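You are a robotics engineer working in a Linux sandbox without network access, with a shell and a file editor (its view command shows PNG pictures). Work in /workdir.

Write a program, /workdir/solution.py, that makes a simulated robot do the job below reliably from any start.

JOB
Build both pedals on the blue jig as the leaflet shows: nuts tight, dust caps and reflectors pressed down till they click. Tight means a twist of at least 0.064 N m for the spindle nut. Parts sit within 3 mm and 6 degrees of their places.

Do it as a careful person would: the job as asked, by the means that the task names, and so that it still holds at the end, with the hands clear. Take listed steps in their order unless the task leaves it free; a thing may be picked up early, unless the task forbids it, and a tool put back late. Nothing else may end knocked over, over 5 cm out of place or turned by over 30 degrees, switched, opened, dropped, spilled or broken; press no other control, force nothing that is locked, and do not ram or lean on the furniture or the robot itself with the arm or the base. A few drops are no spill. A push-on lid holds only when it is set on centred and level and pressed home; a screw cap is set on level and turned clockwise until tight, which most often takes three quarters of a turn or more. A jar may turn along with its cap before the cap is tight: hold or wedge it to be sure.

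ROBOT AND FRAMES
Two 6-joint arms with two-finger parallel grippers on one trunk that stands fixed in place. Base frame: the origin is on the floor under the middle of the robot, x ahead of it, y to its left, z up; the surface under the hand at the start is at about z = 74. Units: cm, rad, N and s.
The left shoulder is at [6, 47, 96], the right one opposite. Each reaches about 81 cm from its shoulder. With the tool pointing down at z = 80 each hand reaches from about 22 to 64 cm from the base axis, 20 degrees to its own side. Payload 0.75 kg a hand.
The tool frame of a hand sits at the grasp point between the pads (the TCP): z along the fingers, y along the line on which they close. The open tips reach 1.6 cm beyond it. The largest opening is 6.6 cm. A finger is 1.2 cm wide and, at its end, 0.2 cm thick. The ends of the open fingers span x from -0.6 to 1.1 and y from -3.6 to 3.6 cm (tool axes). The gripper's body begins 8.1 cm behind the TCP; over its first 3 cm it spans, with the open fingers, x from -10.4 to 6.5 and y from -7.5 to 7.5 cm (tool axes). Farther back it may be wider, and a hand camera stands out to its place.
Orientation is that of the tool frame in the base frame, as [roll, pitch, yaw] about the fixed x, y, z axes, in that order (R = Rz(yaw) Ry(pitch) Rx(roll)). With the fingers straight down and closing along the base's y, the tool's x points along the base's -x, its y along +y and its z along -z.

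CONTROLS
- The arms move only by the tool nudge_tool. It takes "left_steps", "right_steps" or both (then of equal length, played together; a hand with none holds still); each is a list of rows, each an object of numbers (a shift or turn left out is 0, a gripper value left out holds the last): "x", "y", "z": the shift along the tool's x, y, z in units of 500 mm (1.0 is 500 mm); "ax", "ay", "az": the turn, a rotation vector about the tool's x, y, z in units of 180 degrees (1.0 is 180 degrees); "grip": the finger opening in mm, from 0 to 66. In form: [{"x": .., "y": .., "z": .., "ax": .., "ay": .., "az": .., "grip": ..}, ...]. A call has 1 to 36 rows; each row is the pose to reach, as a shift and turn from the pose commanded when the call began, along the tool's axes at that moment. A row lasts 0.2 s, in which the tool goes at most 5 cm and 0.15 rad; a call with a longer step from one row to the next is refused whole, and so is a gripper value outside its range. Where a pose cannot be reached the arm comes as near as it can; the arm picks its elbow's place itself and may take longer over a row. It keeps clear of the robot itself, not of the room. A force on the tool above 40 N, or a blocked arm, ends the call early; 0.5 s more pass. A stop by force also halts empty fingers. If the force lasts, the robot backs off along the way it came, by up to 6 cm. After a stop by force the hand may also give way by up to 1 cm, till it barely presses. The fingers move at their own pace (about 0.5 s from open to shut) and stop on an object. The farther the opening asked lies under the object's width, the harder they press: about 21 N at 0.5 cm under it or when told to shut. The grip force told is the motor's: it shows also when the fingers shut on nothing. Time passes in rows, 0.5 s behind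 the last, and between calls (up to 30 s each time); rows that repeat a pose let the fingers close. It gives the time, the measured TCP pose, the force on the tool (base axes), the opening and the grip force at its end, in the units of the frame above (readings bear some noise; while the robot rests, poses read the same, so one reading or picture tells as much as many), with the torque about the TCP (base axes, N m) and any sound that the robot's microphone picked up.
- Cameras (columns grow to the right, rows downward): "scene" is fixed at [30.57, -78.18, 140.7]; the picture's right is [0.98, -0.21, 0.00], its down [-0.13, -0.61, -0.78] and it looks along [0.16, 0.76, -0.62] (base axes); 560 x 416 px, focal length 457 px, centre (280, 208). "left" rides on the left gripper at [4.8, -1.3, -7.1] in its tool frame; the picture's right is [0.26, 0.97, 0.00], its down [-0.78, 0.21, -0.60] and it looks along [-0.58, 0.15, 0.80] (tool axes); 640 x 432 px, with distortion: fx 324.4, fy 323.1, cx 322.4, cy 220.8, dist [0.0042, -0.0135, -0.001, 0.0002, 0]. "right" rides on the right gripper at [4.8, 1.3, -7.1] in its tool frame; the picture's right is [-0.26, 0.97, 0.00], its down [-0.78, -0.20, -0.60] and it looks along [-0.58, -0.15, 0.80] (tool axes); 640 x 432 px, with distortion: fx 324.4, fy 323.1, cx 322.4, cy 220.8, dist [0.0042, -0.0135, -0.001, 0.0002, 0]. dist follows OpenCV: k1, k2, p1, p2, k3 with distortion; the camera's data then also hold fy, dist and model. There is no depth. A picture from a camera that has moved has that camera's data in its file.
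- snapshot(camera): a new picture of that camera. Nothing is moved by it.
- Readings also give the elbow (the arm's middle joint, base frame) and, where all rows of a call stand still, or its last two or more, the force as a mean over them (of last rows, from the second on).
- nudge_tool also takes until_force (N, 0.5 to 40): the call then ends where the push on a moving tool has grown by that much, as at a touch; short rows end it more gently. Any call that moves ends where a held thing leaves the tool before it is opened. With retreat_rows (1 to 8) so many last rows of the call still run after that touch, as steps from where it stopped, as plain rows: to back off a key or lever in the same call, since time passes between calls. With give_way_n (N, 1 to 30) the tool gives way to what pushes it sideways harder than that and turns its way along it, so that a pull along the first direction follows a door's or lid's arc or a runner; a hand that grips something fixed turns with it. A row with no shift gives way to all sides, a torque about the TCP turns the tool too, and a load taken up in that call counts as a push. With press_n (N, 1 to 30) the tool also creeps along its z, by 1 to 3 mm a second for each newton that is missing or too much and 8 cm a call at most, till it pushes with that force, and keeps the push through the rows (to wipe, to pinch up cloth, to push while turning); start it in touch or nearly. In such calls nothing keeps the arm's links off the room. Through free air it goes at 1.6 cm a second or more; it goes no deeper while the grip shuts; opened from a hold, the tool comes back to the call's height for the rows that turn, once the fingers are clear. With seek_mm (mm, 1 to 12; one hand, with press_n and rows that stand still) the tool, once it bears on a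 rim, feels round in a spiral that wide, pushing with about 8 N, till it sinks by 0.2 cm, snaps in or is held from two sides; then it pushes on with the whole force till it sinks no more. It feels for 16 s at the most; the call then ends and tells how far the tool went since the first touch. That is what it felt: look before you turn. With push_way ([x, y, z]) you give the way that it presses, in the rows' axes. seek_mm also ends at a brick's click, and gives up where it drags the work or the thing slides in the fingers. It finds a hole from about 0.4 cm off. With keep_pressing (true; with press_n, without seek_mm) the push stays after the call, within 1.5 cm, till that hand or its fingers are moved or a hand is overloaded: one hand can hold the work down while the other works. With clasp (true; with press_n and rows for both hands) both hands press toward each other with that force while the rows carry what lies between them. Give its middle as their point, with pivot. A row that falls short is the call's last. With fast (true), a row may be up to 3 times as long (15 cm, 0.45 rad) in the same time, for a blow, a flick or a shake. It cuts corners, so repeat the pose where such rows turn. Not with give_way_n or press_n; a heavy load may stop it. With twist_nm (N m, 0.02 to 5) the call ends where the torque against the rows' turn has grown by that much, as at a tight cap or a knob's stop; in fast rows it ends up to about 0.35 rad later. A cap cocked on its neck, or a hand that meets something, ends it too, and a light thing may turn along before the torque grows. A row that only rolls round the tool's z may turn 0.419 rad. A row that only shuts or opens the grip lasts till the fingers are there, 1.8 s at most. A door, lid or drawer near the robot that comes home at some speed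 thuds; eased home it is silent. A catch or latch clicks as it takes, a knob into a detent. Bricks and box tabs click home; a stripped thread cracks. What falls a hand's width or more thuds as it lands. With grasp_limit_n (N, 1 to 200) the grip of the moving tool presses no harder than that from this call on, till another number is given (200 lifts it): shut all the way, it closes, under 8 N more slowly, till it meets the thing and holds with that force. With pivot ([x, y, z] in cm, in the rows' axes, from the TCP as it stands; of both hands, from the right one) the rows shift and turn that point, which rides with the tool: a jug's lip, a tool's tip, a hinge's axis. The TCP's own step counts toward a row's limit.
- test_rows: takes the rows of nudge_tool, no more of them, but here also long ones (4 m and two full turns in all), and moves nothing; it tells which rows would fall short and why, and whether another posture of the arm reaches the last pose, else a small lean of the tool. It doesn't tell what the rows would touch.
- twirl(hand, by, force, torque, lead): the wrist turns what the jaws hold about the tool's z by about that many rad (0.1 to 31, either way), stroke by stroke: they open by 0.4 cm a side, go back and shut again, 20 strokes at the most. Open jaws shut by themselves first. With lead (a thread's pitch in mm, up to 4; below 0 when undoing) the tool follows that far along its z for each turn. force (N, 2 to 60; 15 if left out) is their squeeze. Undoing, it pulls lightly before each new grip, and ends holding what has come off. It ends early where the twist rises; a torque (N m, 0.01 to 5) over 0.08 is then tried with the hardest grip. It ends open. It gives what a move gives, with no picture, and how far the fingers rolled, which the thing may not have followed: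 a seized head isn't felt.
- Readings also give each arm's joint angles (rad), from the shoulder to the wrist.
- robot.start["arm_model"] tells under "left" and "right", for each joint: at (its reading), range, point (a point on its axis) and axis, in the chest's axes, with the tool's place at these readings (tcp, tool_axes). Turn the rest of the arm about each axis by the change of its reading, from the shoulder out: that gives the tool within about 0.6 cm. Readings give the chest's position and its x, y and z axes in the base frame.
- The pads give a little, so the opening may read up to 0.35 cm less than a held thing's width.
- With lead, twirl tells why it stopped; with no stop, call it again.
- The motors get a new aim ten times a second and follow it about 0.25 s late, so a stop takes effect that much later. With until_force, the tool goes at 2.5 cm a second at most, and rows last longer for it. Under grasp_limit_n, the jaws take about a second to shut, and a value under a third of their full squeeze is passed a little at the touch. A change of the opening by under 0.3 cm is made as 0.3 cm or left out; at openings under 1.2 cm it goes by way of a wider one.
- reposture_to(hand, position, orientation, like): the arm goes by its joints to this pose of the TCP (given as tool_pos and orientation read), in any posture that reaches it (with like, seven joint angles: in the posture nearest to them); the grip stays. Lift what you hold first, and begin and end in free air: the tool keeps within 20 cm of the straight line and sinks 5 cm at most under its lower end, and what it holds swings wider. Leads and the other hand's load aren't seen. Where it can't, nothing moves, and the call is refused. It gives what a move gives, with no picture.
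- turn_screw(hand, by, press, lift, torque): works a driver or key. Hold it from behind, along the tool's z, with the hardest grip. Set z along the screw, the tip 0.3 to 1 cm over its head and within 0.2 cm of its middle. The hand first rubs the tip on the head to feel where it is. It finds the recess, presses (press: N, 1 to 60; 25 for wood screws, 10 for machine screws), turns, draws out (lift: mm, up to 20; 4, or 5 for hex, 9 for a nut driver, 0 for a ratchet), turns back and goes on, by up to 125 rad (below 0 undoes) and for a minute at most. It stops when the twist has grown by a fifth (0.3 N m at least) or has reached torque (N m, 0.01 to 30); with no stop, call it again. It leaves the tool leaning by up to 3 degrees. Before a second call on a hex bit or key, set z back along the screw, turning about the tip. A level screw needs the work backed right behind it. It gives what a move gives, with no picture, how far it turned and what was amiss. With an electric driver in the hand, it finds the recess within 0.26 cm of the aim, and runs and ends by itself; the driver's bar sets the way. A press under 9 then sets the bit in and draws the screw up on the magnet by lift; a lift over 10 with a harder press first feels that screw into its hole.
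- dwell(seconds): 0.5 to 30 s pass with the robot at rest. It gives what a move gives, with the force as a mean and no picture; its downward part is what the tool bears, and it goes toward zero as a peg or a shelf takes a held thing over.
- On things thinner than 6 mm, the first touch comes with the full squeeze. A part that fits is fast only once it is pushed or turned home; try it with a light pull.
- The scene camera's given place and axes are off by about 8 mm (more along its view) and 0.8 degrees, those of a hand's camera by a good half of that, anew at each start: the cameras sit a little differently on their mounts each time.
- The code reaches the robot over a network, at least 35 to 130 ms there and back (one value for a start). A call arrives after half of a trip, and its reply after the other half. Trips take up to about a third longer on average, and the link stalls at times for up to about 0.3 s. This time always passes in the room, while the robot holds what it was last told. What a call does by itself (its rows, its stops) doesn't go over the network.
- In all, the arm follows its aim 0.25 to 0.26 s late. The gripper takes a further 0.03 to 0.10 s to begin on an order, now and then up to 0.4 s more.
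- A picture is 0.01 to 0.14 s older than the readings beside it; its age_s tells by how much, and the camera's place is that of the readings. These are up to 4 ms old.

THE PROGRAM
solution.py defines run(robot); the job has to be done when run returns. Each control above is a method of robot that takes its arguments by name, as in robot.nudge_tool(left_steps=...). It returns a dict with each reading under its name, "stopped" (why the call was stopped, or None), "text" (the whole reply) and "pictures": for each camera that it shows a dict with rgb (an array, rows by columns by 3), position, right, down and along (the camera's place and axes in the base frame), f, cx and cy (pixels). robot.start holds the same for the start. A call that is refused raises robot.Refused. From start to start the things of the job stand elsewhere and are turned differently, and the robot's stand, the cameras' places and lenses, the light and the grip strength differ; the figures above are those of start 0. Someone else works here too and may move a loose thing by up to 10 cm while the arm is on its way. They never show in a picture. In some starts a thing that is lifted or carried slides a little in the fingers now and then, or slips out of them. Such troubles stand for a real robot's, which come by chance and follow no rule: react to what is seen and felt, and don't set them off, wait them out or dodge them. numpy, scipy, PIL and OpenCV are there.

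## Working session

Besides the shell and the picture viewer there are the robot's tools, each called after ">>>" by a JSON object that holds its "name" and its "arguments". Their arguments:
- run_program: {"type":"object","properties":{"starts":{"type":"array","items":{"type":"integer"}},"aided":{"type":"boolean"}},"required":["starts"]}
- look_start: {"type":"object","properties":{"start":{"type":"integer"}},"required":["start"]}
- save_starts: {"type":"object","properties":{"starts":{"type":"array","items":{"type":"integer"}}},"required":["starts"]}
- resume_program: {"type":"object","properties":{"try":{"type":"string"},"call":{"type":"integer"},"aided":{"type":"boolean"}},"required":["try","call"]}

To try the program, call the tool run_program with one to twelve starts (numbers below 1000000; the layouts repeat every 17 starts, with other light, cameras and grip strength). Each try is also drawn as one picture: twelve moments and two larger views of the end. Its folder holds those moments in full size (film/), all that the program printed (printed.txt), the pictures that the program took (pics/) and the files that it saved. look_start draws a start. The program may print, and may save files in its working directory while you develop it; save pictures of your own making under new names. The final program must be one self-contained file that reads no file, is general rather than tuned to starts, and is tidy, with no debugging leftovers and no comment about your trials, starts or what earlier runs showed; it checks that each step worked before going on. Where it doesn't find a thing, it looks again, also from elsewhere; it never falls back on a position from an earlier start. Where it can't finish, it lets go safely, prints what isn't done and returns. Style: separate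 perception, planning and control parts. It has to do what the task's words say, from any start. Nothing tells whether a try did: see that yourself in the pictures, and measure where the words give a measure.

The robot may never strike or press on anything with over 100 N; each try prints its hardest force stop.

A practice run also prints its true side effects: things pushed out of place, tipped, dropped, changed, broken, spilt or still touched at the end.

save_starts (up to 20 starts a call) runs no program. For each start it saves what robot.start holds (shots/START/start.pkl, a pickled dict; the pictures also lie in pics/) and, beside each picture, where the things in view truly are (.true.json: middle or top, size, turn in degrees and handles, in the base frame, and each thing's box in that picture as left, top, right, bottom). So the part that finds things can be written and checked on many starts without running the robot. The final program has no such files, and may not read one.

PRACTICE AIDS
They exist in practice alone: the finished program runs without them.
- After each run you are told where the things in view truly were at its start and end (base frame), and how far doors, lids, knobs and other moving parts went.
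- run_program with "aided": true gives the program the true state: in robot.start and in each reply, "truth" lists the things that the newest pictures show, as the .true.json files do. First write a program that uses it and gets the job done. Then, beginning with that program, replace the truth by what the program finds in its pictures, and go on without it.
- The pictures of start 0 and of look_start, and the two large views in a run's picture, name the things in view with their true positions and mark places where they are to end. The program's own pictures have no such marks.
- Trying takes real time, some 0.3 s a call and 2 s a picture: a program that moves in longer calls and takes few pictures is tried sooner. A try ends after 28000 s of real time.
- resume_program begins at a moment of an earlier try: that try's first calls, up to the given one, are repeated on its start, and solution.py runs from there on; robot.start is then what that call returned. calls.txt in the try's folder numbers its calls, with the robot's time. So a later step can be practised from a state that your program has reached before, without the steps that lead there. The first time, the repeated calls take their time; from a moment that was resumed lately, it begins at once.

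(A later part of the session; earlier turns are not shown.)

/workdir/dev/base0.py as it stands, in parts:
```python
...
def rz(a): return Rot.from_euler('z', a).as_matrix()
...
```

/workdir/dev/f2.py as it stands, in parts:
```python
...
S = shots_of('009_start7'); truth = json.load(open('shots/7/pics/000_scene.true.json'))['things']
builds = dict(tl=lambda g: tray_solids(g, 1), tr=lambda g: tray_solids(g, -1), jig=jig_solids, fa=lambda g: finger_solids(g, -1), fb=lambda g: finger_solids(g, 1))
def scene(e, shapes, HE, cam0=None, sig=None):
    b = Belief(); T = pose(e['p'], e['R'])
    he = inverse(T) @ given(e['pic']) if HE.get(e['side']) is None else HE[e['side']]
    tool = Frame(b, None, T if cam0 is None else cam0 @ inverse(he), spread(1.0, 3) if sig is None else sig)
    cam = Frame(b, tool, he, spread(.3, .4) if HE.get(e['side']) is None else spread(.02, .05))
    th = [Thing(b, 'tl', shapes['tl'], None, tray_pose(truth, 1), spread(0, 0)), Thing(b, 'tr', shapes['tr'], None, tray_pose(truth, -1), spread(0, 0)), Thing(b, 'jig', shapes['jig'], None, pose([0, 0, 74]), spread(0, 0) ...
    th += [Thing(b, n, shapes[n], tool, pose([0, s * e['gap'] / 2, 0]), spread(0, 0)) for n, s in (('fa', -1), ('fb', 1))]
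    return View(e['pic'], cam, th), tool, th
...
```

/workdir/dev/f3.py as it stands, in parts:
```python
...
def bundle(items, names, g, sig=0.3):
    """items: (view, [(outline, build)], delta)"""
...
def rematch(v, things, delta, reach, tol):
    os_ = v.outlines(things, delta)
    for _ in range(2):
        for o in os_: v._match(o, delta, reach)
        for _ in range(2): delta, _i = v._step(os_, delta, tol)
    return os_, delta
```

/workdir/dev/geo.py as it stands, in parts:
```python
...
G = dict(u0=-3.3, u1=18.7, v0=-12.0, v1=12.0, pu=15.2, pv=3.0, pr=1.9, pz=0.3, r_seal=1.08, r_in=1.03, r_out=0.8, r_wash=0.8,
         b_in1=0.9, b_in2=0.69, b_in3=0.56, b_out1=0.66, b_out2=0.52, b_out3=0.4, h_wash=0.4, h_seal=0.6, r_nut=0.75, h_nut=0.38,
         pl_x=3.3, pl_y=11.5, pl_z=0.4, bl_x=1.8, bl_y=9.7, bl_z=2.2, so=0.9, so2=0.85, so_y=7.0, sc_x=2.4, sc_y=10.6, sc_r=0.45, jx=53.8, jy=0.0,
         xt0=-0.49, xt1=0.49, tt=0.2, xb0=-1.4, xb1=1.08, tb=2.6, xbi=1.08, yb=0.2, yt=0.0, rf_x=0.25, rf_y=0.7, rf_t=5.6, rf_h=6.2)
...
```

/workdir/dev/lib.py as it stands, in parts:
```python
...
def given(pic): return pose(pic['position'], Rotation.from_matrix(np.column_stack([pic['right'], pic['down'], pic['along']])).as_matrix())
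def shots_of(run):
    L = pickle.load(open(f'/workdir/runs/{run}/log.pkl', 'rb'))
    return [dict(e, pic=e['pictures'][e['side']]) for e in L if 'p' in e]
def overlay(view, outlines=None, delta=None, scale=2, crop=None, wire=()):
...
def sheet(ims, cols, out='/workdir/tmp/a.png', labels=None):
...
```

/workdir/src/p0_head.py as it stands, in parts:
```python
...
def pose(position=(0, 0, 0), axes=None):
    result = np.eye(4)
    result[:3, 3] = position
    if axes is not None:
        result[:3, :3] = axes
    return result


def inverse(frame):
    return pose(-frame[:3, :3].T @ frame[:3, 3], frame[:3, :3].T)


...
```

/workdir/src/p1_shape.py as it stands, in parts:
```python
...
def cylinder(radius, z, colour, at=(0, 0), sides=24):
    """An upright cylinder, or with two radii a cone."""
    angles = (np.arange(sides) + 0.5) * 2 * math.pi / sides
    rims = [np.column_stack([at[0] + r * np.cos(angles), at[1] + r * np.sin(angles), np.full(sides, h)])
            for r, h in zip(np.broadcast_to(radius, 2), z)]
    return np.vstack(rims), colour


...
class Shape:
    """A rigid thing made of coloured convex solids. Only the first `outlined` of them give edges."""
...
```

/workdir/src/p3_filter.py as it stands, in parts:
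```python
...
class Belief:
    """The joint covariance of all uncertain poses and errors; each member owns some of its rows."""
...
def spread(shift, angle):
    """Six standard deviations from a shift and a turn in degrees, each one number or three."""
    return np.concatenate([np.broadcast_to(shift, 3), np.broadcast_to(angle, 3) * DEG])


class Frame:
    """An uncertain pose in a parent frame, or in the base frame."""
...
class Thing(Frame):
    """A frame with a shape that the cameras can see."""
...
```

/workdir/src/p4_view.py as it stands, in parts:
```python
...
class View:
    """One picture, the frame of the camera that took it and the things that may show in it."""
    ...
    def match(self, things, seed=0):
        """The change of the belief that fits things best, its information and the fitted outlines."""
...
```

View /workdir/tmp/a.png

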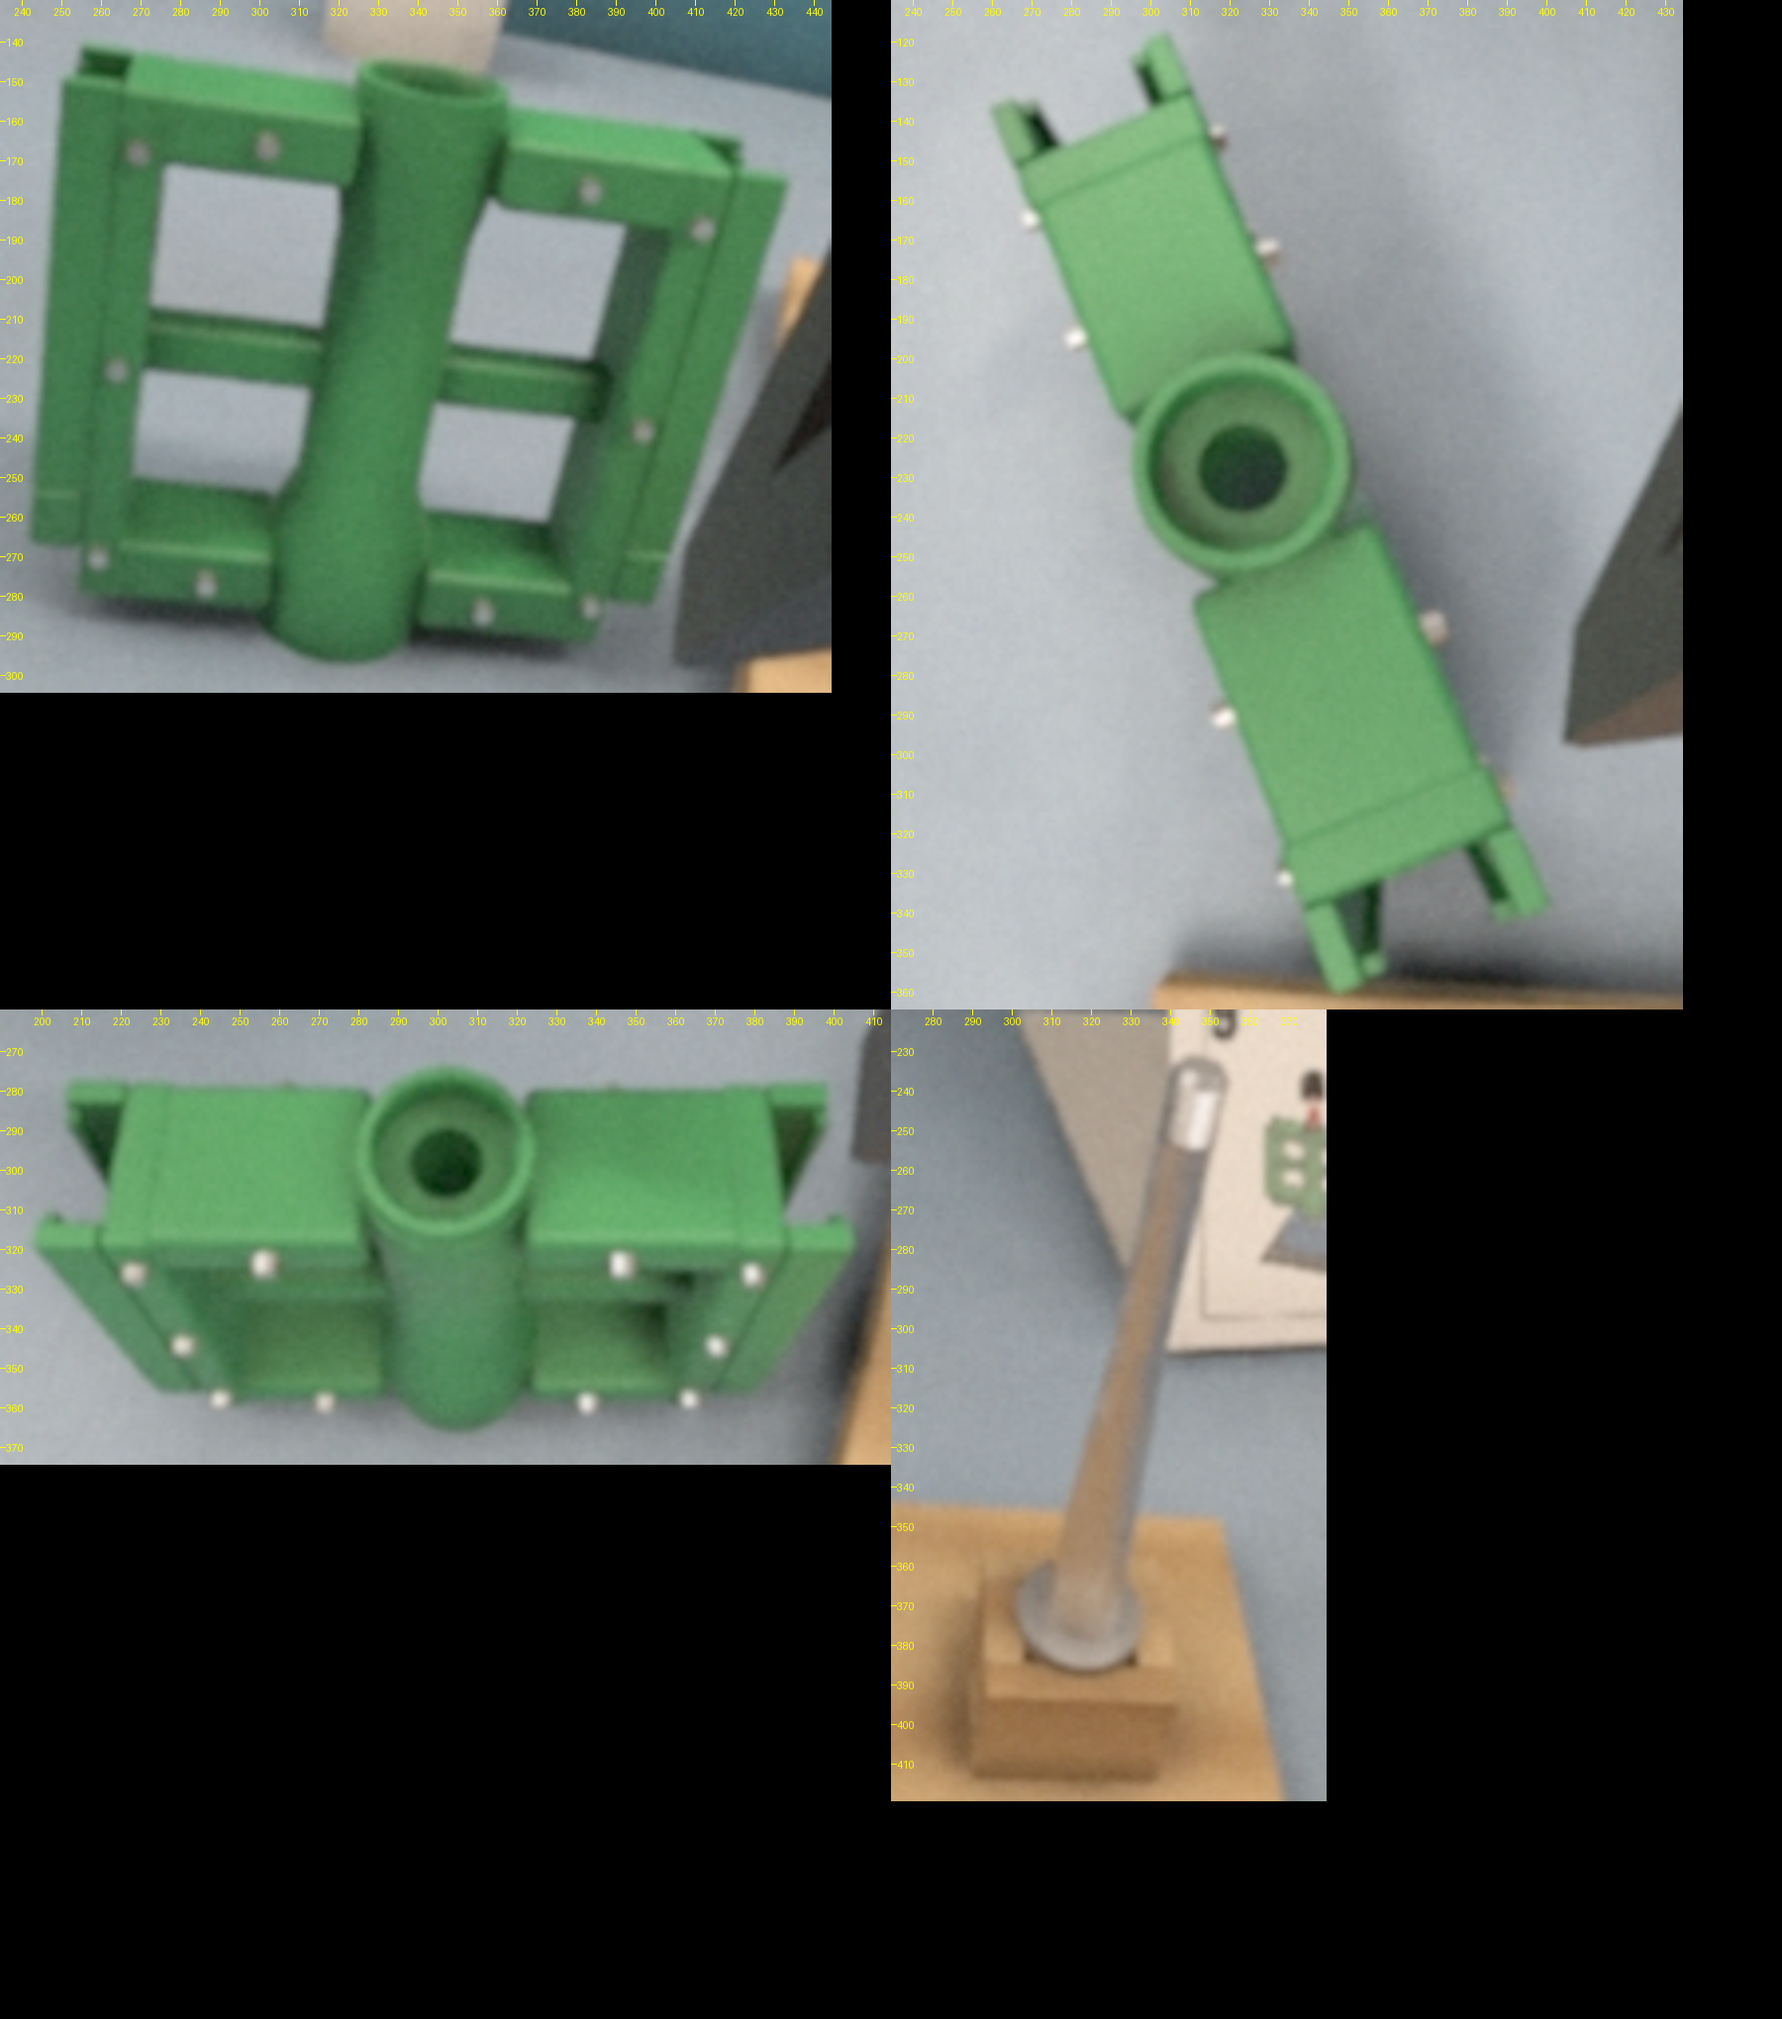

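```bash
cd /workdir; cat >> dev/geo.py <<'E'
for _k, _v in dict(B_rb=1.25, B_rm=1.0, B_rt=1.15, B_z1=1.2, B_z2=2.4, B_z3=6.4, B_z4=7.4, B_h=8.8, B_y=0.95, B_t0=7.5, B_t1=8.6, B_b0=0.2, B_b1=1.3, B_m0=4.0, B_m1=4.8, B_my=0.35, B_p0=3.3, B_p1=4.0, B_c=4.75, B_cy=0.72, B_c0=1.2, B_x0=1.2, B_cb=0.95, B_lip=0.15, B_ly=0.58,
    S_rc=1.05, S_c0=1.6, S_c1=1.9, S_r0=0.6, S_r1=0.4, S_z=11.4, S_rt=0.38, S_h=12.6, S_bl=1.35, S_bz=1.5, C_r=1.3, C_h=2.0).items(): G.setdefault(_k, _v)
def body_solids(g):
    out = [cylinder(g['B_rb'], (0, g['B_z1']), 'green'), cylinder((g['B_rb'], g['B_rm']), (g['B_z1'], g['B_z2']), 'green'), cylinder(g['B_rm'], (g['B_z2'], g['B_z3']), 'green'),
           cylinder((g['B_rm'], g['B_rt']), (g['B_z3'], g['B_z4']), 'green'), cylinder(g['B_rt'], (g['B_z4'], g['B_h']), 'green'), cylinder(g['B_cb'], (8.3, g['B_h'] + .003), 'bore')]
    for s in (-1, 1):
        X = lambda a, b: (s * a, s * b)
        out += [box(X(g['B_x0'], g['B_p1']), g['B_y'], (g['B_t0'], g['B_t1']), 'green'), box(X(g['B_x0'], g['B_p1']), g['B_y'], (g['B_b0'], g['B_b1']), 'green'),
                box(X(.9, 3.5), g['B_my'], (g['B_m0'], g['B_m1']), 'green'), box(X(g['B_p0'], g['B_p1']), g['B_y'], (g['B_b1'], g['B_t0']), 'green'), box(X(g['B_p1'], g['B_c']), g['B_cy'], (g['B_c0'], 2), 'green')]
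        for t in (-1, 1):
            out += [box(X(g['B_p1'], g['B_c']), (t * g['B_cy'], t * g['B_y']), (g['B_c0'], g['B_t1']), 'green'), box(X(g['B_c'] - g['B_lip'], g['B_c']), (t * g['B_ly'], t * g['B_cy']), (2, g['B_t1']), 'green')]
    return out, None
def spindle_solids(g):
    return [cylinder(g['S_rc'], (g['S_c0'], g['S_c1']), 'steel'), cylinder((g['S_r0'], g['S_r1']), (g['S_c1'], g['S_z']), 'steel'), cylinder(g['S_rt'], (g['S_z'], g['S_h']), 'steel'), box(g['S_bl'], g['S_bl'], (0, g['S_bz']), 'wood')], 3
def cap_solids(g): return [cylinder(g['C_r'], (0, g['C_h']), 'black')], None
E
cat > dev/f10.py <<'E'
exec(open('/workdir/dev/f3.py').read())
builds.update(body=body_solids, sp=spindle_solids, cap=cap_solids)
S4 = shots_of('004_start7'); shapes = {k: Shape(*f(G)) for k, f in builds.items()}
HE = dict(left=None, right=None)
for sd, gr in (('left', S4[-5:]), ('right', [S[k] for k in (25, 29, 30, 31)])):
    b = Belief(); e = gr[0]; cam = Frame(b, None, inverse(pose(e['p'], e['R'])) @ given(e['pic']), spread(.4, .4))
    for e in gr:
        v = View(e['pic'], cam, [Thing(b, n, shapes[n], None, pose([0, s * e['gap'] / 2, 0]), spread(0, 0)) for n, s in (('fa', -1), ('fb', 1))]); v.fit(v.things)
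    HE[sd] = cam.pose
use = S4[6:18] + [S[k] for k in (0, 1, 2, 6, 8, 9, 10, 11, 12, 17, 18, 19, 20, 21, 23, 24, 25, 26, 31, 32, 33, 34, 40, 41, 42, 43, 44)]
names = [n for n in G if n[:2] in ('B_', 'S_', 'C_') and n not in ('B_c', 'B_h', 'S_bl', 'S_bz', 'S_h')]
for it, (reach, tol) in enumerate([(5, 3), (4, 2), (3, 1.5), (3, 1), (2, 1), (2, 1)]):
    shapes = {k: Shape(*f(G)) for k, f in builds.items()}; items = []
    for e in use:
        v, tool, th = scene(e, shapes, HE); b = v.belief
        new = [Thing(b, 'body', shapes['body'], None, pose(p, rz(a * DEG)), spread([.05, .05, 0], [0, 0, .5])) for p, a in (([50.5, 46.3, 74], -74), ([55.3, -40.2, 74], 56))]
        new += [Thing(b, 'sp', shapes['sp'], th[k], pose([15.2, -8.7 * s, 0]), spread([.03, .03, 0], [.3, .3, 0])) for k, s in ((0, 1), (1, -1))] + [Thing(b, 'cap', shapes['cap'], None, pose([40.9, 16.4, 74]), spread([.05, .05, 0], 0))]
        v.things += new; use_t = th[:3] + new
        if it == 0: e['delta'] = v.match(use_t)[0]
        os_, e['delta'] = rematch(v, use_t, e['delta'], reach, tol)
        items.append((v, [(o, builds[o.thing.name]) for o in os_], e['delta'], tol))
    sd = bundle(items, names, G, .15)
print({n: (round(G[n], 2), round(float(s), 2)) for n, s in zip(names, sd)})
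json.dump(G, open('dev/geo.json', 'w'))
ov = lambda k, c: overlay(items[k][0], [o for o, _ in items[k][1]], items[k][2], 3, c)
sheet([ov(9, (190, 110, 230, 220)), ov(11, (210, 70, 230, 250)), ov(7, (220, 30, 230, 200)), ov(4, (230, 10, 230, 220)), ov(8, (180, 120, 280, 200)), ov(17, (230, 100, 200, 200))], 3)
E
time python dev/f10.py
```

```text
rms 0.705 max step 0.459
rms 0.504 max step 0.137
rms 0.43 max step 0.062
rms 0.358 max step 0.034
rms 0.353 max step 0.035
rms 0.352 max step 0.026
{'B_rb': (1.28, 0.01), 'B_rm': (0.91, 0.01), 'B_rt': (1.03, 0.01), 'B_z1': (1.55, 0.1), 'B_z2': (2.62, 0.11), 'B_z3': (6.42, 0.13), 'B_z4': (7.24, 0.11), 'B_y': (0.99, 0.0), 'B_t0': (7.48, 0.02), 'B_t1': (8.31, 0.01), 'B_b0': (0.69, 0.03), 'B_b1': (1.47, 0.02), 'B_m0': (4.11, 0.02), 'B_m1': (4.87, 0.02), 'B_my': (0.28, 0.01), 'B_p0': (3.45, 0.01), 'B_p1': (4.0, 0.01), 'B_cy': (0.75, 0.01), 'B_c0': (1.45, 0.04), 'B_x0': (1.03, 0.02), 'B_cb': (0.87, 0.01), 'B_lip': (0.03, 0.01), 'B_ly': (0.56, 0.01), 'S_rc': (1.08, 0.01), 'S_c0': (2.22, 0.02), 'S_c1': (2.22, 0.02), 'S_r0': (0.42, 0.15), 'S_r1': (0.38, 0.15), 'S_z': (11.4, 0.15), 'S_rt': (0.37, 0.15), 'C_r': (1.28, 0.01), 'C_h': (1.71, 0.04)}
real	0m39.099s
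user	1m9.279s
sys	0m2.:00s
```

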